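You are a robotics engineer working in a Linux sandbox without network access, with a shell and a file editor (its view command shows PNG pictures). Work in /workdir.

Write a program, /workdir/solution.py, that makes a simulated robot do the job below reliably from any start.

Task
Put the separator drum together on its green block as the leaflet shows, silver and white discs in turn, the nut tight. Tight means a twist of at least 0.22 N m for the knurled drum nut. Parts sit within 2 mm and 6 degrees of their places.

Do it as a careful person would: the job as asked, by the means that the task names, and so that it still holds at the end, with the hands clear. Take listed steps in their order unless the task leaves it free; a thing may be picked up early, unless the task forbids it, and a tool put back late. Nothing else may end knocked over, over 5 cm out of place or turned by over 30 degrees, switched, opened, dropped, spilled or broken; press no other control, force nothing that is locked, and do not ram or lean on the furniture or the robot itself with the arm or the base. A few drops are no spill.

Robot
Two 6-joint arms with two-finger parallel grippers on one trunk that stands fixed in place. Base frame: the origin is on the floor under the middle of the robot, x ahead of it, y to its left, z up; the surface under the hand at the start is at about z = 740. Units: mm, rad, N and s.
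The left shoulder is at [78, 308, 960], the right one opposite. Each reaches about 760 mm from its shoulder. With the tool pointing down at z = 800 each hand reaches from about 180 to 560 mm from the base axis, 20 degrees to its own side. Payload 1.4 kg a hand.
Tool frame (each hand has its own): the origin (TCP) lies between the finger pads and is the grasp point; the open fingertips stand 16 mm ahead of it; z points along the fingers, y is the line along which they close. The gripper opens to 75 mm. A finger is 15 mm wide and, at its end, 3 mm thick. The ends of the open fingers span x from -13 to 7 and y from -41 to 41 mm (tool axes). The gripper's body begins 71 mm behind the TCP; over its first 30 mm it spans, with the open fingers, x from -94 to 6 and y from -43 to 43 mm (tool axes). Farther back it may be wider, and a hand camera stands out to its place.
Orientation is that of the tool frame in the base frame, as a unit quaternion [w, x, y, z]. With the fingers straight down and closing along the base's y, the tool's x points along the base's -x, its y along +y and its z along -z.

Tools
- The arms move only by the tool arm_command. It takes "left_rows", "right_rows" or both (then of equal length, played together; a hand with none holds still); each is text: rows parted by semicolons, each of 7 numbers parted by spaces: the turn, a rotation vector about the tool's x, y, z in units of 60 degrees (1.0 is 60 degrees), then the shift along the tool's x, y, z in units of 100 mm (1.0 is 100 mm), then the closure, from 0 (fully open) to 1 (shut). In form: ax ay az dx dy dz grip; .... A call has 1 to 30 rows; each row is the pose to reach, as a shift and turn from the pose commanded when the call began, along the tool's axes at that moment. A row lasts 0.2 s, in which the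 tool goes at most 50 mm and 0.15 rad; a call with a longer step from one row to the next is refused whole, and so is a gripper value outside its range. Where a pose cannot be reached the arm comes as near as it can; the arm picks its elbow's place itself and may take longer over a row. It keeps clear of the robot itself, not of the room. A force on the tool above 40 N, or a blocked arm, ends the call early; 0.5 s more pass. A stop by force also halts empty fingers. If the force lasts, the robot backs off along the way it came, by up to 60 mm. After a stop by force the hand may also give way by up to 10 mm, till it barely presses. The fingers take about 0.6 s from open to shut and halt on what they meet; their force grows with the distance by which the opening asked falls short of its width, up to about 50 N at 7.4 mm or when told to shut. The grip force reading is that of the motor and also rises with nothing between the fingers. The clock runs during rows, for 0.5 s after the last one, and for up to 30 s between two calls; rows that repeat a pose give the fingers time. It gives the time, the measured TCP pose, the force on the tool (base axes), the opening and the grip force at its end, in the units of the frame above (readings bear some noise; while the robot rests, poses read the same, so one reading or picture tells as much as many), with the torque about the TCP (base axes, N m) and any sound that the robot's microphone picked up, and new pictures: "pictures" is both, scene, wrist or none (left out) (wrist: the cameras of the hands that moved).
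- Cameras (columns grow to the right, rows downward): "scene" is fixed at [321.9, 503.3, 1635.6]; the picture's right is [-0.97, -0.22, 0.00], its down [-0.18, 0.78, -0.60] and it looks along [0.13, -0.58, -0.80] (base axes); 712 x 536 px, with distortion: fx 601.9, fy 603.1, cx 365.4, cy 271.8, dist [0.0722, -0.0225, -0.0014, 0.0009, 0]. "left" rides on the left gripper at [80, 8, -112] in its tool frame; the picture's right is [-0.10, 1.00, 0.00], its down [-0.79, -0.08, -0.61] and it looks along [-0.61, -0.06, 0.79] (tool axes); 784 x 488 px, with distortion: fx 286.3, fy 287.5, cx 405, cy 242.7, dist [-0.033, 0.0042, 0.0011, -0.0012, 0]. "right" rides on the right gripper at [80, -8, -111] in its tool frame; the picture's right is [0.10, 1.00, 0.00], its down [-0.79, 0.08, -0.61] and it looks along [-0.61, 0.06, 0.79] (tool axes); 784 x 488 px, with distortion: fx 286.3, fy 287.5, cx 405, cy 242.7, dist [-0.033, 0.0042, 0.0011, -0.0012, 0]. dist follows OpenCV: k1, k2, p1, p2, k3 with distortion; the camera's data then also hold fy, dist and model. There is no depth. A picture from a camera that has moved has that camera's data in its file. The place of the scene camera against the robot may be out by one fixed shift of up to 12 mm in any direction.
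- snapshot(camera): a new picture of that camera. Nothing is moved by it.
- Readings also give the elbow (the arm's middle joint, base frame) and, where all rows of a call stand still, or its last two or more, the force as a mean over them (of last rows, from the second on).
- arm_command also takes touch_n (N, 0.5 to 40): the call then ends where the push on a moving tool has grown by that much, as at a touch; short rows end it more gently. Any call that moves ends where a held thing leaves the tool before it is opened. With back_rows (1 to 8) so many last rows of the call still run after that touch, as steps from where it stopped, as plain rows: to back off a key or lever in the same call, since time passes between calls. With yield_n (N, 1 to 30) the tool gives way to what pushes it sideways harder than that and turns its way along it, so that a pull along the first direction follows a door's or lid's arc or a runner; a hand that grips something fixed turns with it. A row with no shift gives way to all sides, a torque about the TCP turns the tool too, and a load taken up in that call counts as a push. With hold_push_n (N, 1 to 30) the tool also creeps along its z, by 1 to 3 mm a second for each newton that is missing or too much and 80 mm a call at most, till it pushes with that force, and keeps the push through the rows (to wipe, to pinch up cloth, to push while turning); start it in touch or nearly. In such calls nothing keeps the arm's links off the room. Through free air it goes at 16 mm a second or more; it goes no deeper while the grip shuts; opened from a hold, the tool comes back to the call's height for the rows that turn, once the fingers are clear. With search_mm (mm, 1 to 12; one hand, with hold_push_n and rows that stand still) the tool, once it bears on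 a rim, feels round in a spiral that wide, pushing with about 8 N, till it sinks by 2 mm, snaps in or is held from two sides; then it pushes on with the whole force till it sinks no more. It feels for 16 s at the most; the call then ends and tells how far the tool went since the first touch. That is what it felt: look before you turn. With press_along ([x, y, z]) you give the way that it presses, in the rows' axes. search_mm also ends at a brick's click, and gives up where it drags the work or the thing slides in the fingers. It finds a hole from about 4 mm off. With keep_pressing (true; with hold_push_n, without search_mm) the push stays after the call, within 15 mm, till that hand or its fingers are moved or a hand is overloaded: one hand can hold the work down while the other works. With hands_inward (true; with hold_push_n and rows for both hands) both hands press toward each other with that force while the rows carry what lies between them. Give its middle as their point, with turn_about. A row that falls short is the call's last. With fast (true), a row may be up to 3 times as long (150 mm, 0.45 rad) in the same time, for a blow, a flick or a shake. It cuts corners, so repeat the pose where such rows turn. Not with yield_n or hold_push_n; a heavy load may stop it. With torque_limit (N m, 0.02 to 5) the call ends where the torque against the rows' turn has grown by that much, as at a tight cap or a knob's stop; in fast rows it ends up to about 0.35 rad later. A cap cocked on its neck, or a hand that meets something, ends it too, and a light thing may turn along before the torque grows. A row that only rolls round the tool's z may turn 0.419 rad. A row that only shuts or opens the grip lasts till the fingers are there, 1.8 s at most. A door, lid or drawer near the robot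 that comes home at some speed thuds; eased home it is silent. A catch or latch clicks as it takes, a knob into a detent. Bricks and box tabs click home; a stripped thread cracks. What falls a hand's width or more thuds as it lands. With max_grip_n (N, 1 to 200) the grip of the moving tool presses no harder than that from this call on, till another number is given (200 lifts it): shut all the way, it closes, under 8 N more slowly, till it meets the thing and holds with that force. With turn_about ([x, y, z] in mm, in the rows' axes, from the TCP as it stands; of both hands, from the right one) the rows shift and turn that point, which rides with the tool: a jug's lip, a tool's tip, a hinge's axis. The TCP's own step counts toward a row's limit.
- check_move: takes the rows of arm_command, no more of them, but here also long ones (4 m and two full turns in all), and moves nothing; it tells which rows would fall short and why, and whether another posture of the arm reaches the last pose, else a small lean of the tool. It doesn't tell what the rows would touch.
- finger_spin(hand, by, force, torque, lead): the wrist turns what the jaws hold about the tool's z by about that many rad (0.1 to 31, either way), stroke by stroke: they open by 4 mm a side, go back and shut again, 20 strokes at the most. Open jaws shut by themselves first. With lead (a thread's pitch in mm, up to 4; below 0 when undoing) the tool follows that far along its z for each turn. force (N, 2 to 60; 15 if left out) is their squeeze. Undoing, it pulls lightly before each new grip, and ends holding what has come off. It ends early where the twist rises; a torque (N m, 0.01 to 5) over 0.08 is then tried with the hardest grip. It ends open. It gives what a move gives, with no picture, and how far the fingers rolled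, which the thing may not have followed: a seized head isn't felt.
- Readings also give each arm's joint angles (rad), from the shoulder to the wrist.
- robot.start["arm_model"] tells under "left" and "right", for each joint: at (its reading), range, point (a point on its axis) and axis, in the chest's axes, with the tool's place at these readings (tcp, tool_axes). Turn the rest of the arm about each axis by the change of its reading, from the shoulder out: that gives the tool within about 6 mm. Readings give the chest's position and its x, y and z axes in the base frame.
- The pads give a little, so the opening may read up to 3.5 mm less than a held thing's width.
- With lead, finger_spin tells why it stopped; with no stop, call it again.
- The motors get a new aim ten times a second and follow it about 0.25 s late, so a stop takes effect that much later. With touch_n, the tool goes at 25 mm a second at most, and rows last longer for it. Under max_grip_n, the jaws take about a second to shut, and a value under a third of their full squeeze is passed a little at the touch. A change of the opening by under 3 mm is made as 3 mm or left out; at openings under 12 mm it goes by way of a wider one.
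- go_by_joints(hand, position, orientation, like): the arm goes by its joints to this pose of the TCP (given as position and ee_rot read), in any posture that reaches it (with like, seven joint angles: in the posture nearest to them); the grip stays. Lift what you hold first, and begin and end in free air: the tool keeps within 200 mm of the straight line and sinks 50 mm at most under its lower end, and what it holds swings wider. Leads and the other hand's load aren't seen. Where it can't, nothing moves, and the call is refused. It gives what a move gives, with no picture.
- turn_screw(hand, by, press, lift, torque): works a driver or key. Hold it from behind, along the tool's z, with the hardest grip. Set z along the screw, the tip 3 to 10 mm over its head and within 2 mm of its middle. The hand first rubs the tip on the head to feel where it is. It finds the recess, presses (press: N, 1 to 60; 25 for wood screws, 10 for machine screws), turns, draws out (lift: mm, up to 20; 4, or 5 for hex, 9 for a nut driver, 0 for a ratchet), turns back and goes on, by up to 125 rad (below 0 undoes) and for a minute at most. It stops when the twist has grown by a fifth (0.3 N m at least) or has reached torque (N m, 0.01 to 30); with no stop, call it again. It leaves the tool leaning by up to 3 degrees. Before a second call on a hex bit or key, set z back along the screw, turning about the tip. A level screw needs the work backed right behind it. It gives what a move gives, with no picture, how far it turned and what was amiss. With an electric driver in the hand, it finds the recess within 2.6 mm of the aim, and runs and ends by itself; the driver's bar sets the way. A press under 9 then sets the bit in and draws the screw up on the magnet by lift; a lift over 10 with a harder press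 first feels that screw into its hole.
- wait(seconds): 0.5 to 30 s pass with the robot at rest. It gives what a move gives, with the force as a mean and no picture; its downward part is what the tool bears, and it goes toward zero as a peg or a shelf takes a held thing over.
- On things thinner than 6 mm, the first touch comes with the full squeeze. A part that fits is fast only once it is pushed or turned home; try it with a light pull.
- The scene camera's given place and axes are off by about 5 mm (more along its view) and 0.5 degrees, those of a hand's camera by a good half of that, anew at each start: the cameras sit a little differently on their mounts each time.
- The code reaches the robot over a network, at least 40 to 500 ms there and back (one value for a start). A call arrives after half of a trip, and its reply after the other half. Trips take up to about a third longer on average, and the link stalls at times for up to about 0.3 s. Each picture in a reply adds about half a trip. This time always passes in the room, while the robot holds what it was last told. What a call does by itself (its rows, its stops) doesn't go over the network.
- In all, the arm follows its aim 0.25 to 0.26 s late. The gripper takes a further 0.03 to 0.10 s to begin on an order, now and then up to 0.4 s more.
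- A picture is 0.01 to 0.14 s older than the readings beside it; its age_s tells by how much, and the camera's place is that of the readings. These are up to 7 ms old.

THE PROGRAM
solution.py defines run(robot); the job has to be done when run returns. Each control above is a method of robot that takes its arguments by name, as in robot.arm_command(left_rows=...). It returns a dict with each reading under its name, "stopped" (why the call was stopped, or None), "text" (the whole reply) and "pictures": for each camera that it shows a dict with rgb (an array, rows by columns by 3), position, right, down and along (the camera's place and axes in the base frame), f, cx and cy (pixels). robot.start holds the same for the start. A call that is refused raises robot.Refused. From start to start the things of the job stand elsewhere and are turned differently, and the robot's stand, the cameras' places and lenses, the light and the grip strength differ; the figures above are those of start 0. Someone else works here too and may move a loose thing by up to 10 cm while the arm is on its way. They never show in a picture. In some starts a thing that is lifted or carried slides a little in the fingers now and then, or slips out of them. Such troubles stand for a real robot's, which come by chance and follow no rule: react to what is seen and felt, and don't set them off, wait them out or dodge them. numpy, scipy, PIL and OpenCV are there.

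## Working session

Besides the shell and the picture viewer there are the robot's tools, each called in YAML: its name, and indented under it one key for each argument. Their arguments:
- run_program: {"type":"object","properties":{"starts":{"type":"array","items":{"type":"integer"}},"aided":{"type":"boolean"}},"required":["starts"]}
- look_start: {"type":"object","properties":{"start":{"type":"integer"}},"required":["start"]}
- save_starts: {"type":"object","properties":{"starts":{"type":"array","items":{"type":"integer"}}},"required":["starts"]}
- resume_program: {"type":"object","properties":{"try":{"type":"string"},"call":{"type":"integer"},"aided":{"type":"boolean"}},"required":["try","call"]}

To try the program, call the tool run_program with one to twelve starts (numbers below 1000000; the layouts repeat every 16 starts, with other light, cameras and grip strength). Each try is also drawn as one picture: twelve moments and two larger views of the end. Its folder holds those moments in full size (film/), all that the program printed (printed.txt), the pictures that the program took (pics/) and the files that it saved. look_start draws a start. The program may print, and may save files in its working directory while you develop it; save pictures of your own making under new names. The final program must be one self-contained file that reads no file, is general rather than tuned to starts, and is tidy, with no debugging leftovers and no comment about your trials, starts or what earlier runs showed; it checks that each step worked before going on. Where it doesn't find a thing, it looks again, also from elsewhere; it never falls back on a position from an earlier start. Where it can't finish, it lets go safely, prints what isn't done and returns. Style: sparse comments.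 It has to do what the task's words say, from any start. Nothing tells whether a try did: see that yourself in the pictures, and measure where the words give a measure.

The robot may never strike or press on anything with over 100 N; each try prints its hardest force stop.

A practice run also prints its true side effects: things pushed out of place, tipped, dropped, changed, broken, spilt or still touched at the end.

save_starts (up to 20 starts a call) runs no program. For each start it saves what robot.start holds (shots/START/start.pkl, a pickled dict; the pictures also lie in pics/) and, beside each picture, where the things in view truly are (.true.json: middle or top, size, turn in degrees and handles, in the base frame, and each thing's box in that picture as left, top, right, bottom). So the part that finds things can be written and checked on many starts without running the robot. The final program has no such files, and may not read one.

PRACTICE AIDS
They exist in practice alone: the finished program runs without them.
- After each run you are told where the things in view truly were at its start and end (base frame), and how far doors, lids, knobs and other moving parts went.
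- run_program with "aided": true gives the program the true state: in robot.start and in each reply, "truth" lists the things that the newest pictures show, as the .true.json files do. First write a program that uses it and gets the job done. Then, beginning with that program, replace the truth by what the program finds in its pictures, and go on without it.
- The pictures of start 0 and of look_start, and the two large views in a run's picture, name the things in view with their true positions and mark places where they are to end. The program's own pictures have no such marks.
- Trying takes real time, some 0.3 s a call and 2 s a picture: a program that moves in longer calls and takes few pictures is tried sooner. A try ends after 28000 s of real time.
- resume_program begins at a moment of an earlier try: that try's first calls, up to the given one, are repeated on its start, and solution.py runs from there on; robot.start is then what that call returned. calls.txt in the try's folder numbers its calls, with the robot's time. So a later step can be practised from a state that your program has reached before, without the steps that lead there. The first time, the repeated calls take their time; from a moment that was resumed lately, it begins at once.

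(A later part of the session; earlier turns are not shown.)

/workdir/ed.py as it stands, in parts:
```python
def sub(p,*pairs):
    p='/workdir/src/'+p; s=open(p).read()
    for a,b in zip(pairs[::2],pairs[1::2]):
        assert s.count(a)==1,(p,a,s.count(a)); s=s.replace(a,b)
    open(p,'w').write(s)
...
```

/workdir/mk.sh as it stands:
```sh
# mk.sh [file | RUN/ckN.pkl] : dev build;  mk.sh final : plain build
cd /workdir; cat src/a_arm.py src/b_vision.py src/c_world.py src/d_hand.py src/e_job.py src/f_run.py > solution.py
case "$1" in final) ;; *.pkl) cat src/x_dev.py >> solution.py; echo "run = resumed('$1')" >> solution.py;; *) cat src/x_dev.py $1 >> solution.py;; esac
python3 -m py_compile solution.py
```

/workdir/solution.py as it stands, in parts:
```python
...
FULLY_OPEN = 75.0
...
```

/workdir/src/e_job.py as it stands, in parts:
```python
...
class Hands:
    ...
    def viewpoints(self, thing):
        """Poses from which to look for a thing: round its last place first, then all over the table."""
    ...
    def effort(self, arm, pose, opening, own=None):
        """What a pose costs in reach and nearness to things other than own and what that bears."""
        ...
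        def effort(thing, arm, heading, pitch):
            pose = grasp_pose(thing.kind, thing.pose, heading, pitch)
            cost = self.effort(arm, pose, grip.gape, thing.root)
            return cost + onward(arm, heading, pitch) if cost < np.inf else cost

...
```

```bash
cd /workdir && sed -n 1,330p src/e_job.py
```

```text
# ---------------------------------------------------------------- handling

# low: the fingertips' height on the part; aside: their distance from its axis; gape: the opening on the way there
Grip = namedtuple("Grip", "low aside width gape squeeze pitches")
PITCHES = (20, 15, 25, 30, 35, 40, 45)
GRIPS = {BOTTOM: Grip(38, 0, 12.4, 55, 200, PITCHES[3:]), RING: Grip(2.3, 27.5, 4, 16, 20, PITCHES[2:]),
         HOLDER: Grip(24, 0, 18, 55, 25, PITCHES), DISC: Grip(-6, 0, 48, 70, 25, PITCHES),
         CONE: Grip(-6, 0, 48, 70, 25, PITCHES), COVER: Grip(14, 0, 59, 75, 40, PITCHES),
         NUT: Grip(3.5, 0, 34, 56, 30, PITCHES)}
CLEAR = 868.0
BENT = 0.9  # with a straighter elbow the arm no longer follows fine moves
CORNER = TIP + [6.5, 0, 0]
STATIONS = [("right", 400, -270, 20), ("left", 400, 230, 20), ("right", 420, -80, 20), ("left", 420, 60, 20),
            ("right", 480, -170, 25), ("right", 340, -400, 15), ("left", 340, 380, 15), ("right", 480, -370, 25),
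            ("left", 480, 330, 25), ("right", 300, -170, 5), ("left", 300, 130, 5)]


def hand_at(point, heading, pitch, local=TIP):
    """The hand's pose with a point of its own, the middle between its fingertips, at the point."""
    R = tool_axes(heading, pitch)
    return Pose(R, point - R @ local)


def grasp_pose(kind, pose, heading, pitch, rise=0.0):
    """The hand's pose on a part at the pose, or by rise over it; a disc off its peg is taken with the fingers' corners."""
    grip, lean = GRIPS[kind], rot(np.cross(UP, pose.R[:, 2]))
    if grip.low < 0 and pose.p[2] < BOARD + 7:
        return Pose(lean, pose.p) @ hand_at(turn(heading) @ [-2.5, 0, rise - 0.5], heading, pitch, CORNER)
    return Pose(lean, pose.p) @ hand_at(turn(heading) @ [0, -grip.aside, grip.low + rise], heading, pitch)


def carrying(arm, point, heading):
    """The hand's pose that holds its part upright with its base at the point."""
    axis = arm.held.local.R[:, 2]
    side = unit(np.array([0, 1, 0]) - axis * axis[1])
    R = turn(heading) @ np.array([np.cross(side, axis), side, axis])
    return Pose(R, point - R @ arm.held.local.p)


def raised(arm):
    """The hand's pose, lifted till it and its part pass over everything."""
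    return arm.pose + UP * headroom(arm, arm.pose)


def headroom(arm, pose):
    lowest = pose.out(TIP)[2] - 3
    return max(0, CLEAR - (min(lowest, (pose @ arm.held.local).p[2]) if arm.held else lowest))


def hand_points(opening):
    camera = np.array([(x, y, z) for x in (64, 96) for y in (-24, 0, 24) for z in (-96, -128)], float)
    body = np.array([(x, y, -71) for x in (6, -44, -94) for y in (-46, -15, 15, 46)], float)
    return np.vstack([*hand_hulls(opening)[:-1], camera, body])


def cheapest(options, effort):
    """Of options (cost, ...), the one for which cost and effort add up to least, or None."""
    best, least = None, np.inf
    for cost, *option in sorted(options, key=lambda option: option[0]):
        if cost < least and (cost := cost + effort(*option)) < least:
            best, least = option, cost
    return best


class Hands:
    """Looks for parts, takes them and brings them onto a base."""

    def __init__(self, robot):
        self.world = World()
        self.arms = {side: Arm(robot, side, self.world.belief) for side in ("right", "left")}

    def other(self, arm):
        return self.arms["left" if arm.side == "right" else "right"]

    def look(self, arm, *focus):
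        arm.send([arm.aim], pictures="wrist")
        self.other(arm).read(arm.reply)
        self.check_grips()
        held = [each.held for each in self.arms.values() if each.held]
        for thing in self.world.things:
            if not thing.fitted:
                thing.loosen([0.15, 0.05, 0.15, 0.003, 0.008, 0.003] if thing in held else [0.1, 0.1, 0, 0, 0, 0.001])
        self.world.belief.loosen(arm.index[12:18], np.full(6, 0.0005))
        view = arm.view(arm.reply["pictures"][arm.side])
        view.blank(self.other(arm).hulls(), 5)
        self.world.observe(view, arm.lens, [*held, *focus])
        self.check_grips()
        return view

    def check_grips(self):
        for arm in self.arms.values():
            part, grip = arm.held, arm.held and GRIPS[arm.held.kind]
            if part and arm.opening < max(0.4 * grip.width, 0 if part.seen else grip.width - 5):
                arm.held = None
                self.world.forget(part)
                arm.set_opening(grip.gape)
                raise Trouble(f"the {part.name} is not in the fingers")

    def confirm(self, arm, *things):
        """Looks at things, and gives up their place if neither they nor what they stand on or bear is there."""
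        root = things[0].root
        self.look(arm, root, *things)
        if not any(each.seen for each in [root, *self.world.riders(root)]):
            for thing in self.world.parts[root.kind]:
                if not thing.parent:
                    self.world.forget(thing)
            raise Trouble(f"the {root.name} is not where it was")

    def viewpoints(self, thing):
        """Poses from which to look for a thing: round its last place first, then all over the table."""
        if thing.pose.p.any():
            for back, pitch in ((70, 20), (20, 10), (130, 25)):
                for arm in sorted(self.arms.values(), key=lambda arm: norm(thing.pose.p - arm.chain.points[0])):
                    heading = arm.heading(thing.pose.p)
                    yield arm, hand_at(np.r_[thing.pose.p[:2], 880] - turn(heading) @ [back, 0, 0], heading, pitch)
        for side, x, y, pitch in STATIONS:
            place = np.array([x, y, 905.0])
            yield self.arms[side], hand_at(place, 0.5 * self.arms[side].heading(place), pitch)

    def find(self, kind):
        """Makes sure that all things of a kind are found."""
        for again in (False, True):
            for arm, pose in self.viewpoints((self.world.missing(kind) or self.world.parts[kind])[0]):
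                if not self.world.missing(kind):
                    return
                if arm.held or arm.solve(pose) is None or norm((pose.p - arm.chain.points[0])[:2]) < 235:
                    continue
                with suppress(Shortfall):
                    self.travel(arm, pose, FULLY_OPEN)
                    view = self.look(arm)
                    for each in filter(self.world.missing, KINDS):
                        self.world.discover(view, arm.lens, each, again or self.world.missing(each)[0].pose.p.any())
        if self.world.missing(kind):
            raise Trouble(f"a {kind.name} is nowhere to be seen")

    def park(self, arm):
        place = np.array([310, 390 if arm.side == "left" else -390, 930.0])
        if norm(arm.pose.out(TIP) - place) > 30:
            arm.move(raised(arm), hand_at(place, arm.heading(place), 10), speed=40)

    def travel(self, arm, goal, opening=None, beside=False):
        """Goes up, across and down to the goal; the other hand makes way unless it is to stay beside."""
        other, way = self.other(arm), goal.p - arm.pose.p
        nearest = arm.pose.p + way * np.clip((other.pose.p - arm.pose.p) @ way / (way @ way + 1), 0, 1)
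        if not beside and norm(other.pose.p - nearest) < 260:
            self.park(other)
        over = goal + UP * headroom(arm, goal)
        if opening and abs(opening - arm.opening) > 3:
            arm.move(raised(arm), speed=25)
            arm.set_opening(opening)
        arm.move(raised(arm), over, goal, speed=25 if arm.held else 40)

    def effort(self, arm, pose, opening, own=None):
        """What a pose costs in reach and nearness to things other than own and what that bears."""
        postures = [arm.solve(pose + UP * rise, 0.08) for rise in (0, headroom(arm, pose))]
        if any(joints is None for joints in postures):
            return np.inf
        stretch = sum(max(0, BENT - joints[2]) for joints in postures)
        points, gap = pose.out(hand_points(opening)), 10.0
        for thing in self.world.things:
            if thing.root is not own and thing is not arm.held:
                local = thing.pose.into(points)
                radius = np.where((thing.kind is BOTTOM) & (local[:, 2] > 30), 7, thing.shape.radius)
                gap = min(gap, np.maximum(norm(local[:, :2]) - radius, local[:, 2] - thing.shape.height).min())
        return 4 * (10 - gap) + 50 * stretch + norm(pose.p - arm.chain.points[0]) / 20

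    def watch(self, arm, place, nearest, beside=False):
        """Brings the hand's camera almost level with a place, if there is room."""
        facing = arm.heading(place)
        post = cheapest([(back / 5 + abs(swing) + rise, hand_at(place + turn(facing + swing) @ [-back, 0, rise], facing + swing, 48))
                         for back in nearest + np.array([0, 20, 45, 75]) for swing in (0, 15, -15) for rise in (3, 18)],
                        lambda pose: self.effort(arm, pose, FULLY_OPEN))
        if post:
            self.travel(arm, post[0], FULLY_OPEN, beside)
        return post is not None

    def plan(self, things, onward):
        """One of the things, and the arm, heading and pitch to take it with; onward prices what follows."""
        def effort(thing, arm, heading, pitch):
            pose = grasp_pose(thing.kind, thing.pose, heading, pitch)
            cost = self.effort(arm, pose, grip.gape, thing.root)
            return cost + onward(arm, heading, pitch) if cost < np.inf else cost

        grip = GRIPS[things[0].kind]
        best = cheapest([(3 * rank + abs(swing) / 6, thing, arm, arm.heading(thing.pose.p) + swing, pitch)
                         for thing in things for arm in self.arms.values() for rank, pitch in enumerate(grip.pitches)
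                         for swing in (0, 15, -15, 30, -30, 50, -50, 70, -70)], effort)
        if not best:
            raise Trouble(f"the {things[0].name} is out of reach")
        return best

    def approach(self, arm, thing, heading, pitch):
        grip = GRIPS[thing.kind]
        self.travel(arm, grasp_pose(thing.kind, thing.pose, heading, pitch, max(thing.shape.height - grip.low + 14, 38)), grip.gape)
        self.confirm(arm, thing)
        arm.move(grasp_pose(thing.kind, thing.pose, heading, pitch, 12), speed=12)
        self.confirm(arm, thing)

    def take(self, arm, thing, heading, pitch):
        grip, goal = GRIPS[thing.kind], grasp_pose(thing.kind, thing.pose, heading, pitch)
        arm.move(goal, speed=6)
        arm.dip(TIP, goal.out(TIP)[2], 1.0 if thing.kind is RING else 2.5)
        arm.set_opening(0, grip.squeeze)
        thing.home, arm.held = thing.home if thing.fitted else (thing.pose.p, heading), thing
        thing.hand_to(arm)
        thing.local.p[1] = grip.aside
        thing.loosen([1, 1, 1, 0.03, 0.05, 0.03])
        self.check_grips()
        arm.move(arm.pose + UP * 30, speed=8)
        self.look(arm)

    def line_up(self, arm, base, pose_at, local, target, within, gap):
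        """Hovers so that the shoulder alone would bring a point of the hand to the target; all three are functions."""
        placed = False
        for _ in range(5):
            miss = arm.miss(local(), target())
            if not placed or miss > 3.5 or not -3 < arm.pose.out(local())[2] - target()[2] - gap < 6:
                arc = about(arm.J, target() - arm.pose.p)[:3, 1]
                arm.move(pose_at(target() + arc / arc[2] * gap), speed=10)
                placed, miss = True, arm.miss(local(), target())
            elif miss < 1.3 * within:
                break
            if miss < 3.5:
                arm.trim(local(), target(), within)
            self.confirm(arm, base)

    def descend(self, arm, base, heading, mouth, spot, within, depth=0.0):
        """Lines a point on the held part's axis up with a spot of the base; tells whether it sank by depth past that."""
        part = arm.held
        self.line_up(arm, base, lambda point: carrying(arm, point - UP * mouth, heading),
                     lambda: part.local.out(UP * mouth), lambda: base.pose.out(spot), within, max(depth, 5))
        level = base.pose.out(spot)[2] - depth
        if not arm.dip(part.local.out(UP * mouth), level - 1, 2.5) and depth:
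            arm.shake(0.04)
        return part.pose.out(UP * mouth)[2] < level + 1.5

    def enter(self, arm, base, heading, mouth, post, within, depth, twists=(0,)):
        """Puts the held part's mouth over a post of the base, trying round about where it bears on the rim."""
        tries = [(0, 0, twist) for twist in twists] + [(1.5, angle, 0) for angle in (180, 0, 120, 300, 60, 240)]
        for aside, angle, twist in tries:
            spot = turn(heading + angle - base.pose.yaw) @ [aside, 0, post]
            if self.descend(arm, base, heading + twist, mouth, spot, within, depth):
                return
            arm.held.loosen([0.7, 0.3, 0.7, 0.01, 0.03, 0.01])
            base.loosen([0.5, 0.5, 0.05, 0.005 * base.fitted, 0.005 * base.fitted, 0])
        raise Trouble(f"the {arm.held.name} does not go on")

    def lower(self, arm, base, heading, height):
        """Lets the held part down the base's axis to the height, shaking it where it sticks."""
        part, shaken = arm.held, 0
        while (left := base.pose.into(part.pose.p)[2] - height) > 2 and shaken < 3:
            step = min(left, 20)
            arm.move(carrying(arm, base.pose.out(UP * (height + left - step)), heading), speed=8)
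            if base.pose.into(part.pose.p)[2] - height > max(2, left - 0.5 * step):
                arm.shake(0.04)
                shaken += 1

    def let_go(self, arm):
        arm.relax()
        arm.set_opening(1.3 * GRIPS[arm.held.kind].width + 4)
        part, arm.held = arm.held, None
        return part

    def put_back(self, arm):
        part, (place, heading) = arm.held, arm.held.home
        self.travel(arm, carrying(arm, place + UP * 25, heading))
        self.look(arm)
        arm.move(carrying(arm, place, heading), speed=6)
        arm.dip(part.local.p, place[2], 1.0)
        self.let_go(arm).hand_to(None)
        part.loosen([1.5, 1.5, 1.5, 0.03, 0.03, 0.01])
        arm.move(raised(arm), speed=15)


# ---------------------------------------------------------------- the job

RIM, SOCKET, SPINDLE, TUBE, OVERHEAD = 24.0, 16.4, 88.7, 67.3, 112.0
SEATS = {BOTTOM: SOCKET, RING: 14.1, HOLDER: 17.0, DISC: 20.0, CONE: 48.0, COVER: 17.9, NUT: 76.0}
# a part's height mouth has to pass the drum's height post, aimed to within, and go on by depth; it is let go over its seat by drop
Fit = namedtuple("Fit", "mouth post within depth drop")
FITS = {HOLDER: Fit(0, SPINDLE, 0.45, 5, 0), DISC: Fit(10, TUBE, 0.8, 5, 6), CONE: Fit(10, TUBE, 0.8, 5, 6),
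        COVER: Fit(25, 69, 0.8, 12, 1)}
COLOURS = ["silver", "white", "silver", "white", "silver", "white", "silver"]
DISC_STEP, THREAD, TIGHT = 4.0, 1.75, 0.4


def foot_scores(view, bottom):
    """For each degree of the foot's turn against the bottom's frame, how well its corners fit the picture."""
    scores = []
    for yaw in range(90):
        pose = (bottom.seen.pose if bottom.seen else bottom.pose) @ upright([0, 0, 0], yaw)
        points, tangents, _ = view.outline(FOOT, pose, [(bottom.shape, pose)])
        offset, strength = view.edge_near(*view.trace(pose.out(points), tangents @ pose.R.T), 2)
        match, post = strength * np.exp(-(offset / 1.2) ** 2), np.abs(tangents[:, 2]) > 0.5
        scores.append(match[post].sum() / 15 + 0.5 * match[~post].sum() / max(len(match), 1))
    return gaussian_filter1d(scores, 1.5, mode="wrap")


class Job(Hands):
    def __init__(self, robot):
        super().__init__(robot)
        self.block, self.bottom, self.ring, self.cover, self.nut = (
            self.world.parts[kind][0] for kind in (BLOCK, BOTTOM, RING, COVER, NUT))
        self.foot_known, self.unseated, self.done = False, None, []

    def steps(self):
        discs = [(f"{colour} disc {i + 1}", self.fit_part, DISC, i) for i, colour in enumerate(COLOURS)]
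        return [("drum bottom", self.fit_bottom), ("sealing ring", self.fit_ring), ("disc holder", self.fit_part, HOLDER),
                *discs, ("red cone", self.fit_part, CONE), ("drum cover", self.fit_part, COVER),
                ("drum nut", self.start_nut), ("tightening", self.tighten_nut)]

    def assemble(self):
        for name, step, *details in self.steps():
            if name not in self.done:
                self.persist(step, details)
                self.done.append(name)

    def persist(self, step, details):
        """Each step takes up its work from wherever a trouble has left it."""
        for tries_left in reversed(range(8)):
            try:
                self.check_grips()
                self.find(BLOCK)
                return step(*details)
            except Trouble as trouble:
                print(f"{trouble}{'; trying again' if tries_left else ''}")
                if not tries_left:
                    raise
```

```bash
cd /workdir && sed -n 331,640p src/e_job.py; cat src/f_run.py; cat src/x_dev.py; cat xshort.py
```

```text
    def finish(self):
        for arm in self.arms.values():
            for _ in range(3):
                with suppress(Trouble):
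                    if arm.held:
                        self.put_back(arm)
                    self.park(arm)
                    break

    def stance(self, arm, pose_for, opening):
        """The best heading at the drum for the hand's pose, a function of it, and its cost."""
        straight = arm.heading(self.block.pose.p)
        return min((self.effort(arm, pose_for(straight + swing), opening, self.block) + abs(swing) / 6, straight + swing)
                   for swing in (0, 20, -20))

    def fetch(self, kind, seat, choose=None, onward=None):
        """The arm that holds a part of the kind; one is taken if none does."""
        for arm in self.arms.values():
            if arm.held and arm.held.kind is kind:
                return arm

        @cache
        def at_drum(arm, pitch):
            return self.stance(arm, lambda heading: grasp_pose(kind, upright(seat), heading, pitch), GRIPS[kind].gape)[0]

        self.find(kind)
        if self.unseated and self.unseated.fitted:
            choose = lambda: [self.unseated]
        choose = choose or (lambda: self.world.parts[kind])
        thing, arm, heading, pitch = self.plan(choose(), onward or (lambda arm, _, pitch: at_drum(arm, pitch)))
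        self.approach(arm, thing, heading, pitch)
        if thing not in choose():
            raise Trouble(f"this {thing.name} has the other colour")
        self.unseated = None
        self.take(arm, thing, heading, pitch)
        return arm

    def bring(self, arm, base, seat, hover):
        """Carries the held part over the base; returns the heading in which it is to go on."""
        cost, heading = self.stance(arm, lambda heading: carrying(arm, base.pose.out(UP * seat), heading), arm.opening)
        if cost == np.inf:
            self.put_back(arm)
            raise Trouble("the drum is out of reach with this grip")
        self.travel(arm, carrying(arm, base.pose.out(UP * hover), heading))
        self.confirm(arm, base)
        return heading

    def assume(self, part, base, seat):
        self.unseated, part.found = part, True
        part.reset(base, upright(UP * seat, part.pose.yaw - base.pose.yaw), [0.7, 0.7, 2, 0.02, 0.02, 0.001])
        self.bottom.loosen([0.4, 0.4, 0.05, 0.002, 0.002, 0])

    def release(self, arm, base, seat):
        self.assume(self.let_go(arm), base, seat)
        arm.move(raised(arm), speed=15)

    def check_seat(self, arm, part, seat, play, slack=1.9):
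        """Looks from above and, in doubt, from the side."""
        for again in (False, True):
            if again:
                part.loosen([1.5, 1.5, 3, 0.05, 0.05, 0])
                self.watch(arm, part.pose.p + UP * (part.shape.height / 2 + 35), 60)
            self.confirm(arm, part)
            if part.seen and abs(part.local.p[2] - seat) < slack and norm(part.local.p[:2]) < 2 + play and part.local.tilt < 2 * slack:
                part.pin(upright(UP * seat, part.local.yaw), [play, play, 0.3 if slack < 2 else slack, 0.005, 0.005, 1])
                self.unseated = None
                return
        if self.unseated and (not part.seen or part.local.p[2] < seat - slack):
            self.world.forget(part)
        raise Trouble(f"the {part.name} is not seated")

    def landed(self, kind, base, seat, play, slack=1.9):
        """Whether a part that was lost over the drum lies in its place after all."""
        for part in self.world.missing(kind):
            if part.home and norm((part.pose.p - base.pose.p)[:2]) < 60:
                arm, pose = next((arm, pose) for arm, pose in self.viewpoints(base) if self.effort(arm, pose, FULLY_OPEN) < np.inf)
                self.travel(arm, pose, FULLY_OPEN)
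                self.assume(part, base, seat)
                with suppress(Trouble):
                    self.check_seat(arm, part, seat, play, slack)
                    return True
        return False

    # -- the bottom

    def read_foot(self, arm, heading):
        """The square foot shows only from the side, so the other hand watches while the bottom is turned."""
        watcher, bottom, place = self.other(arm), self.bottom, self.block.pose.p + UP * 85
        away = 1 if arm.side == "right" else -1
        arm.move(carrying(arm, place, heading))
        if not self.watch(watcher, place, 105, beside=True):
            raise Trouble("the foot cannot be seen")
        scores = np.zeros(90)
        for count, swing in enumerate((0, 15, 30, 22, 7, -8, -16)):
            if swing:
                arm.move(carrying(arm, place, heading + away * swing))
            scores += foot_scores(self.look(watcher), bottom)
            rivals = np.abs(wrap(np.arange(90) - scores.argmax(), 90)) > 8
            if count >= 3 and scores.max() > scores[rivals].max() + 0.45:
                break
        bottom.local = bottom.local @ upright([0, 0, 0], scores.argmax())
        self.foot_known = True
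        self.park(watcher)

    def fit_bottom(self):
        block, bottom = self.block, self.bottom
        self.foot_known &= bottom.found
        if self.landed(BOTTOM, block, SOCKET, 0.8):
            return

        def squared(arm, heading, pose_for):
            """The heading, nearest to straight, that turns the foot square to the socket, and its cost."""
            straight = arm.heading(block.pose.p)
            swing = wrap(heading + block.pose.yaw - bottom.pose.yaw - straight, 90)
            return min((self.effort(arm, pose_for(straight + s), 12, block) + abs(s) / 6, straight + s)
                       for s in (swing, swing - 90 * np.sign(swing)))

        def onward(arm, heading, pitch):
            def pose_for(heading):
                return grasp_pose(BOTTOM, upright(block.pose.out(UP * SOCKET)), heading, pitch)
            if self.foot_known:
                return squared(arm, heading, pose_for)[0]
            costs = [self.effort(arm, pose_for(arm.heading(block.pose.p) + swing), 12, block) for swing in (0, 45, -45)]
            return costs[0] + 10 * np.isinf(costs).sum()

        arm = self.fetch(BOTTOM, block.pose.out(UP * SOCKET), onward=onward)
        heading = self.bring(arm, block, SOCKET, 85)
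        if not self.foot_known:
            self.read_foot(arm, heading)
        cost, heading = squared(arm, bearing(arm.pose.R[:, 1]) - 90, lambda h: carrying(arm, block.pose.out(UP * SOCKET), h))
        if cost == np.inf:
            self.put_back(arm)
            raise Trouble("the foot cannot be turned square with this grip")
        arm.move(carrying(arm, block.pose.out(UP * 50), heading))
        self.confirm(arm, block)
        self.foot_known = False
        self.enter(arm, block, heading, 0, RIM, 0.45, 4, (0, 4, -4))
        self.lower(arm, block, heading, SOCKET - 1)
        self.release(arm, block, SOCKET)
        self.check_seat(arm, bottom, SOCKET, 0.8)

    # -- the ring

    def fit_ring(self):
        """The ring is held by its wall and let go a little off the middle, to be nudged home from that side."""
        ring, bottom = self.ring, self.bottom
        self.landed(RING, bottom, SEATS[RING], 3, 3)
        if not ring.fitted:
            arm = self.fetch(RING, bottom.pose.out(UP * SEATS[RING]))
            heading = self.bring(arm, bottom, SEATS[RING], OVERHEAD)
            aside = turn(heading) @ [0, -1.5, 0] @ bottom.pose.R
            arm.move(carrying(arm, bottom.pose.out(aside + UP * 36), heading), speed=12)
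            self.look(arm, bottom)
            height = 18 + max(0, ring.pose.p[2] - arm.pose.out(CORNER)[2])
            self.descend(arm, bottom, heading, 0, aside + UP * height, 0.5)
            self.release(arm, bottom, SEATS[RING])
            self.unseated = None
        self.centre_ring()

    def centre_ring(self):
        for tries_left in reversed(range(5)):
            if self.ring_seated():
                return
            if tries_left:
                self.nudge_ring()
        raise Trouble("the sealing ring is not seated")

    def ring_seated(self):
        """A ring that is off its middle rides on the boss, which lifts it and the cover."""
        ring, bottom = self.ring, self.bottom
        parts = [part for part in (ring, self.cover) if part.fitted]
        for part in parts:
            part.reset(bottom, upright(UP * (SEATS[part.kind] + 1)), [1.5, 1.5, 1.5, 0.03, 0.03, 0.001])
        bottom.loosen([0.7, 0.7, 0.1, 0.003, 0.003, 0])
        sightings = 0
        for arm in sorted(self.arms.values(), key=lambda arm: norm(arm.pose.p - bottom.pose.p)):
            if not self.cover.fitted and sightings:
                break
            if self.watch(arm, bottom.pose.out(UP * (36 if self.cover.fitted else 60)), 60):
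                self.confirm(arm, *parts)
                sightings += bool(parts[-1].seen)
        top = parts[-1].local
        if not sightings or top.p[2] > SEATS[parts[-1].kind] + 0.9 or top.tilt > 1.7 or norm(ring.local.p[:2]) > 2:
            return False
        for part in parts:
            part.pin(upright(UP * SEATS[part.kind]), [0.5, 0.5, 0.3, 0.005, 0.005, 1])
        return True

    def nudge_ring(self):
        """Straddles the drum off centre and closes, so that one finger pushes the ring's proud side in."""
        bottom = self.bottom
        proud = unit(sum(part.pose.p - bottom.pose.p for part in (self.ring, self.cover) if part.fitted) * [1, 1, 0])

        def target(heading):
            side = turn(heading) @ [0, 1, 0]
            return bottom.pose.out(UP * 15.3) - 3.5 * side * np.sign(side @ proud) - turn(heading) @ [3, 0, 0]

        options = [(abs(swing) / 4 + pitch + abs(wrap(heading + 90 - bearing(proud), 180)), arm, heading, pitch)
                   for arm in self.arms.values() for pitch in (30, 35, 40, 45) for swing in range(-50, 51, 5)
                   for heading in [arm.heading(bottom.pose.p) + swing] if pitch > 30 or not self.nut.fitted]
        best = cheapest(options, lambda arm, heading, pitch: self.effort(
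            arm, hand_at(target(heading), heading, pitch, CORNER), FULLY_OPEN, self.block))
        if not best:
            raise Trouble("the sealing ring is out of reach")
        arm, heading, pitch = best
        self.travel(arm, hand_at(target(heading) + UP * 70, heading, pitch, CORNER), FULLY_OPEN)
        self.confirm(arm, bottom)
        self.line_up(arm, bottom, lambda point: hand_at(point, heading, pitch, CORNER), lambda: CORNER, lambda: target(heading), 0.8, 7)
        arm.dip(CORNER, target(heading)[2], 0.6)
        arm.set_opening(64)
        arm.set_opening(FULLY_OPEN)
        arm.move(raised(arm), speed=15)

    # -- the stack

    def discs(self, index):
        """The loose discs of the colour that comes at this place in the stack."""
        loose = [disc for disc in self.world.parts[DISC] if not disc.fitted]
        loose.sort(key=lambda disc: np.median(disc.streaks or [0.03]))
        whites = COLOURS[index:].count("white")
        return loose[:whites] if COLOURS[index] == "white" else loose[whites:]

    def fit_part(self, kind, index=0):
        bottom, seat, fit = self.bottom, SEATS[kind] + DISC_STEP * index, FITS[kind]
        if self.landed(kind, bottom, seat, 0.5):
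            return
        arm = self.fetch(kind, bottom.pose.out(UP * seat), (lambda: self.discs(index)) if kind is DISC else None)
        part, heading = arm.held, self.bring(arm, bottom, seat, OVERHEAD)
        if fit.post < SPINDLE:
            self.lower(arm, bottom, heading, fit.post - fit.mouth + fit.depth + 9)
            self.look(arm, bottom)
        self.enter(arm, bottom, heading, fit.mouth, fit.post, fit.within, fit.depth)
        self.lower(arm, bottom, heading, seat + fit.drop)
        self.release(arm, bottom, seat)
        self.check_seat(arm, part, seat, 0.5)

    # -- the nut

    def start_nut(self):
        """The nut is let go just over the spindle, so that it finds the thread without jarring the drum."""
        nut, bottom = self.nut, self.bottom
        if self.landed(NUT, bottom, SPINDLE - 2, 1, 4):
            return
        arm = self.fetch(NUT, bottom.pose.out(UP * SEATS[NUT]))
        heading = self.bring(arm, bottom, SEATS[NUT], OVERHEAD)
        self.descend(arm, bottom, heading, 0, UP * (SPINDLE + 2), 0.35)
        self.release(arm, bottom, SPINDLE - 2)
        self.cover.loosen([2, 2, 2, 0.05, 0.05, 0])
        self.check_seat(arm, nut, SPINDLE - 2, 1, 4)

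    def tighten_nut(self):
        nut = self.nut
        self.centre_ring()

        def on_nut(heading):
            return grasp_pose(NUT, upright(self.bottom.pose.out(UP * nut.local.p[2])), heading, pitch, 0.5)

        options = [(pitch - swing, arm, pitch, swing) for arm in self.arms.values() for pitch in PITCHES[:1] + PITCHES[2:]
                   for swing in (45, 35, 25, 15)]
        best = cheapest(options, lambda arm, pitch, swing: max(self.effort(
            arm, grasp_pose(NUT, nut.pose, arm.heading(nut.pose.p) + s, pitch), 48, self.block) for s in (swing, -swing)))
        if not best:
            raise Trouble("the nut is out of reach")
        arm, pitch, swing = best
        straight = arm.heading(nut.pose.p)
        self.travel(arm, on_nut(straight) + UP * 25, 48)
        self.confirm(arm, nut)
        arm.move(on_nut(straight), speed=8)
        arm.move(on_nut(straight + swing), speed=45)
        rows = int(swing / 3.7) + 1
        turning = straight + swing * np.r_[1 - (2 * np.arange(rows) + 1) / rows, -1]
        torques = []
        for stroke in range(int(9 * 180 / swing)):
            nut.local.p[2] -= THREAD * swing / 180
            arm.set_opening(0, 20, map(on_nut, turning))
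            torques.append(arm.torque())
            stiff = torques[-1] > np.median(torques) + 0.1
            arm.set_opening(46, 200, map(on_nut, 2 * straight - turning))
            if stroke % 4 == 3 or stiff:
                nut.loosen([0.2, 0.2, 0.5, 0, 0, 0])
                self.confirm(arm, nut)
            if nut.local.p[2] < SEATS[NUT] + (2 if stiff else -0.5):
                break
        friction, twists = min(np.median(torques), 0.2), [0.0] * 4
        for _ in range(2):
            arm.move(on_nut(heading := straight + swing), speed=45)
            arm.set_opening(0)
            while sorted(twists)[-4] < TIGHT and heading > straight - swing:
                heading -= 2.5 if twists[-1] > 0.15 else 5
                arm.move(on_nut(heading), speed=5)
                twists.append(arm.torque() - friction)
            arm.relax()
            arm.set_opening(46)
            if sorted(twists)[-4] >= TIGHT:
                break
        arm.move(raised(arm), speed=15)
        self.check_seat(arm, nut, SEATS[NUT], 0.5)
        if sorted(twists)[-4] < 0.7 * TIGHT:
            raise Trouble("the nut is not tight")


def run(robot):
    job = Job(robot)
    try:
        job.assemble()
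        print("The drum is together and its nut is tight.")
    except Trouble:
        print("Not done:", ", ".join(name for name, *_ in job.steps() if name not in job.done))
    job.finish()

import pickle, time, traceback, io, os
np.set_printoptions(precision=1, suppress=True, linewidth=200)
LOG, EVENTS, SHOTS, BASE, T0 = [], [], [], [0], time.time()
NAMES = {'green drum block': BLOCK, 'drum bottom': BOTTOM, 'rubber sealing ring': RING, 'disc holder': HOLDER, 'silver disc': DISC, 'white disc': DISC, 'red dividing cone': CONE, 'drum cover': COVER, 'knurled drum nut': NUT}
_print = print
def say(*a): EVENTS.append('%3d ' % len(LOG) + ' '.join(str(x) for x in a))
def print(*a): say('PRINT', *a); _print(len(LOG), *a); flush()
def flush(): open('events.txt', 'w').write('\n'.join(EVENTS) + '\n')
class Spy:
    def __init__(s, robot): s.robot, s.start, s.Refused = robot, robot.start, robot.Refused; s.keep('start', {}, robot.start)
    def keep(s, name, kw, r):
        c = dict(r); c['pictures'] = {k: dict(p, rgb=cv2.imencode('.png', p['rgb'])[1]) for k, p in (r.get('pictures') or {}).items()}
        LOG.append((name, kw, c)); s.last = r
    def __getattr__(s, name):
        def call(**kw):
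            r = getattr(s.robot, name)(**kw); s.keep(name, kw, r)
            extra = [l for l in r['text'].split('\n') if not l.startswith(('t:', 'left_', 'right_', 'chest', 'picture', 'Picture', 'right joints allow', 'left joints allow'))]
            if r['stopped'] or extra: say('!!', name, r['stopped'], extra)
            return r
        return call
def truth_of(thing, truth):
    c = thing.pose.out(UP * thing.shape.height / 2); ts = [t for t in truth or [] if NAMES.get(t['name']) is thing.kind]
    return min(ts, key=lambda t: norm(c - t['centre'])) if ts else None
def TR(): return LOG[-1][2].get('truth') or next((l[2]['truth'] for l in LOG[::-1] if l[2].get('truth')), None)
def _wrap(cls, name, after, before=None):
    f = getattr(cls, name)
    def g(self, *a, **k):
        ctx = dict(pose=self.pose) if cls is Arm else {}
        if before: before(self, *a, **k)
        r = f(self, *a, **k); after and after(self, r, ctx, *a, **k); return r
    setattr(cls, name, g)
def _moved(arm, r, ctx, *goals, **k):
    say('move', arm.side[0], 't%.0f' % arm.reply['t'], goals[-1].p, 'd', goals[-1].p - ctx['pose'].p, 'err', arm.pose.minus(goals[-1]) * [1, 1, 1, 57, 57, 57], 'lag', ((arm.aim - arm.q) * 1000).round().astype(int))
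_wrap(Arm, 'move', _moved)
_wrap(Arm, 'set_opening', lambda arm, r, ctx, *a: say('grip', arm.side[0], np.array(a[:2]), arm.opening, arm.reply[arm.side + '_grasp_force'], 'shift', arm.pose.p - ctx['pose'].p))
_wrap(Arm, 'torque', lambda arm, r, ctx: say('twist %.2f' % r, 'lag %.0f' % ((arm.aim - arm.q)[5] * 1000)))
_look = Hands.look
def look(self, arm, *a, **k):
    before = arm.pose; v = _look(self, arm, *a, **k); truth = TR(); W = self.world
    say('look', arm.side[0], 'jump', arm.pose.p - before.p, ' '.join('%s%d/%d' % (t.kind.name.split()[-1][:3], 100 * t.seen.score, t.seen.strain) for t in W.things if t.seen and (t.kind is not DISC or t in a)), *['UNSEEN:' + t.name for t in a if not t.seen])
    b = W.parts[BLOCK][0]; tb = b.found and truth_of(b, truth)
    for a in self.arms.values():
        if a.held:
            h = a.held; t = truth_of(h, truth)
            say('  held', h.kind.name, 'seen%d' % (100 * h.seen.score) if h.seen else 'UNSEEN', 'local', h.local.p, 'at', h.pose.p, 'tilt %.1f' % h.pose.tilt, 'open', a.opening, *(('true tilt', t['tilt'], 'err', h.pose.out(UP * h.shape.height / 2) - t['centre'] - (b.pose.p + 12 * UP - tb['centre'] if tb else 0)) if t else ()))
    SHOTS.append((len(LOG) - 1, arm.side, (v.camera.R, v.camera.p), cv2.imencode('.png', v.free)[1], [(t.kind.name, t.pose.R, t.pose.p, bool(t.seen)) for t in W.things]))
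    return v
Hands.look = look
def _observe(W, view, lens, focus, f=World.observe):
    old = {t: t.local for t in focus}; f(W, view, lens, focus)
    for t, l in old.items():
        d = t.local.minus(l)
        if norm(d[:3]) > 2.5 or norm(d[3:]) > .07: say('  ASTRAY', t.name, d * [1, 1, 1, 57, 57, 57])
World.observe = _observe
def _discover(W, view, lens, kind, anywhere, f=World.discover):
    m, t0 = W.missing(kind), time.time(); f(W, view, lens, kind, anywhere)
    for t in m:
        if t.found: tt = truth_of(t, TR()); say('found', t.name, 'anywhere' * int(anywhere), t.pose.p, 'tilt %.0f' % t.pose.tilt, '%.2f' % t.seen.score, tt and (t.pose.out(UP * t.shape.height / 2) - tt['centre'], tt['tilt']))
World.discover = _discover
_wrap(Hands, 'plan', lambda J, r, ctx, *a: say('PLAN', r[0].name, r[0].pose.p, r[1].side, 'swing %.0f' % (r[2] - r[1].heading(r[0].pose.p)), 'pitch', r[3], (100 * np.array(r[0].streaks)), (truth_of(r[0], TR()) or {}).get('name')))
def _foot(view, bottom, f=foot_scores):
    s = f(view, bottom); t = truth_of(bottom, TR()); r = np.abs(wrap(np.arange(90) - s.argmax(), 90)) > 8
    say('foot', s.argmax(), '%.2f %.2f' % (s.max(), s[r].max()), t and 'true %.0f' % ((t['yaw'] - bottom.pose.yaw) % 90)); return s
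foot_scores = _foot
_wrap(Arm, 'dip', lambda arm, r, ctx, local, z, slack: say('dip', r, '%.1f -> %.1f' % (ctx['pose'].out(local)[2] - z, arm.pose.out(local)[2] - z), arm.pose.out(local) - ctx['pose'].out(local), 'lag', ((arm.aim - arm.q) * 1000).round().astype(int)))
_wrap(Arm, 'shake', lambda arm, r, ctx, *a: say('shake', arm.pose.p - ctx['pose'].p))
def _trim(arm, local, target, within, f=Arm.trim):
    m, n = arm.miss(local, target), len(LOG); f(arm, local, target, within); say('trim %.2f -> %.2f in %d' % (m, arm.miss(local, target), len(LOG) - n))
Arm.trim = _trim
_wrap(Hands, 'descend', lambda J, r, ctx, *a: r or say('MISSED', a[4]))
def report(J, thing):
    truth = TR(); t = truth_of(thing, truth); k = truth_of(thing.parent or J.block, truth)
    say('== REPORT', thing.kind.name, 'seen' if thing.seen else 'UNSEEN', 'local', thing.local.p, 'tilt %.1f' % thing.local.tilt, t and (t['name'], (np.array(t['centre']) - (k['centre'] if k else 0))[:2], t['foot_top_z'], t['tilt'], t['yaw']))
def _seat(J, arm, part, *a, f=Job.check_seat):
    pin = part.pin; part.pin = lambda *a: (report(J, part), pin(*a))
    try: f(J, arm, part, *a)
    except Trouble: report(J, part); raise
    finally: del part.pin
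Job.check_seat = _seat
_wrap(Job, 'ring_seated', lambda J, r, ctx: [say('ring_seated', r)] + [report(J, t) for t in (J.ring, J.cover) if t.fitted])
_GLOBAL = {k: v for k, v in list(globals().items()) if isinstance(v, (type, Kind)) and getattr(v, '__module__', '') == Job.__module__}
class _P(pickle.Pickler):
    def persistent_id(s, o):
        if isinstance(o, Spy): return 'robot'
        if isinstance(o, Round) or isinstance(o, Blocky):
            for k, v in _GLOBAL.items():
                if isinstance(v, Kind) and v.shape is o: return 'shape:' + k
        for k, v in _GLOBAL.items():
            if v is o: return k
def checkpoint(J):
    n = BASE[0] + len(LOG) - 1; f = io.BytesIO(); _P(f).dump(J); open('ck%d.pkl' % n, 'wb').write(f.getvalue()); say('CHECKPOINT call', n, 'real %.0f' % (time.time() - T0)); flush()
_wrap(Job, 'persist', None, lambda J, step, d: (say('STEP', step.__name__, [getattr(x, 'name', x) for x in d]), checkpoint(J)))
_wrap(Hands, 'find', None, lambda J, kind: J.world.missing(kind) and len(LOG) > 12 and checkpoint(J))
def restore(robot, path):
    class U(pickle.Unpickler):
        def persistent_load(s, k): return robot if k == 'robot' else _GLOBAL[k[6:]].shape if k.startswith('shape:') else _GLOBAL[k]
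    BASE[0] = int(path.split('ck')[-1][:-4])
    J = U(open('/workdir/runs/' + path, 'rb')).load(); n = len(EVENTS); new = _Job(type('F', (), dict(start=pickle.load(open('/workdir/shots/0/start.pkl', 'rb'))))); del EVENTS[n:]
    J.cover = J.world.parts[COVER][0]
    for a, b in [(J, new), (J.world, new.world), *zip(J.arms.values(), new.arms.values()), *[(t, new.block) for ts in J.world.parts.values() for t in ts]]:
        for k, v in vars(b).items(): vars(a).setdefault(k, v)
    return J
def excess(J): say('EXCESS', ' '.join('%s %.2f(%.2f)' % (t.kind.name.split()[-1][:3], 100 * t.excess.share, 100 * J.world.belief.P[t.excess.index[0], t.excess.index[0]] ** .5) for t in J.world.things))
_wrap(Job, 'finish', None, excess)
def guarded(f):
    def run(robot):
        try: f(Spy(robot))
        except Exception: say(traceback.format_exc()); _print(traceback.format_exc()[-600:])
        finally: pickle.dump((LOG, SHOTS), open('log.pkl', 'wb')); flush()
    return run
_run, _Job = run, Job
def resumed(path):
    def f(robot):
        global Job
        Job = lambda robot: restore(robot, path)
        _run(robot)
    return guarded(f)
run = guarded(_run)
Job.tighten_nut = lambda J: J.centre_ring()
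```

```bash
cd /workdir && cat > e7.py <<'EOF'
from ed import *
sub('e_job.py', "arm, pose = next((arm, pose) for arm, pose in self.viewpoints(base) if self.effort(arm, pose, FULLY_OPEN) < np.inf)",
    "arm, pose = min(self.viewpoints(base), key=lambda post: self.effort(*post, FULLY_OPEN) == np.inf)")
EOF
cat ed.py; python3 e7.py && sh mk.sh && wc -l solution.py && (python3 -m pyflakes solution.py 2>/dev/null | head); cat sm.sh ev.sh; OMP_NUM_THREADS=1 timeout 300 python3 t19.py 5 2>&1 | tail -20
```

```text
def sub(p,*pairs):
    p='/workdir/src/'+p; s=open(p).read()
    for a,b in zip(pairs[::2],pairs[1::2]):
        assert s.count(a)==1,(p,a,s.count(a)); s=s.replace(a,b)
    open(p,'w').write(s)
def between(p,start,end,new):
    p='/workdir/src/'+p; s=open(p).read(); assert s.count(start)==1,(start,s.count(start)); i=s.index(start); j=s.index(end,i) if end else len(s)
    open(p,'w').write(s[:i]+new+s[j:])
1707 solution.py
# sm.sh RUN : summary of a run
for d in /workdir/runs/$1*; do echo "## $d"; grep -E "$2PRINT|!!|Traceback|Error|REPORT|MISSED|foot|ASTRAY|UNSEEN|EXCESS|anywhere" $d/events.txt | sed -E "s/ +/ /g; s/\[ /[/g; s/array//g" | cut -c1-170; done
# ev.sh RUN [from [to]] : compact events
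awk -v a=${2:-0} -v b=${3:-99999} '($1+0>=a && $1+0<=b) || $1+0==0' /workdir/runs/$1*/events.txt | sed -E "s/ dis[0-9]+\/[0-9]+//g; s/ +/ /g; s/\[ /[/g; s/\{'speed.*//; s/ lag \[[^]]*\]$LAG//" | cut -c1-190
5 bot r30 1.57/1.28 | rin r25 1.95/1.11 | hol r20 1.87/0.88 | dis l25 2.18/0.87 | con l25 1.74/0.87 | cov r20 1.77/0.88 | nut r20 1.30/0.70 | swing 45 0.91 | TIGHT r pitch 25
```

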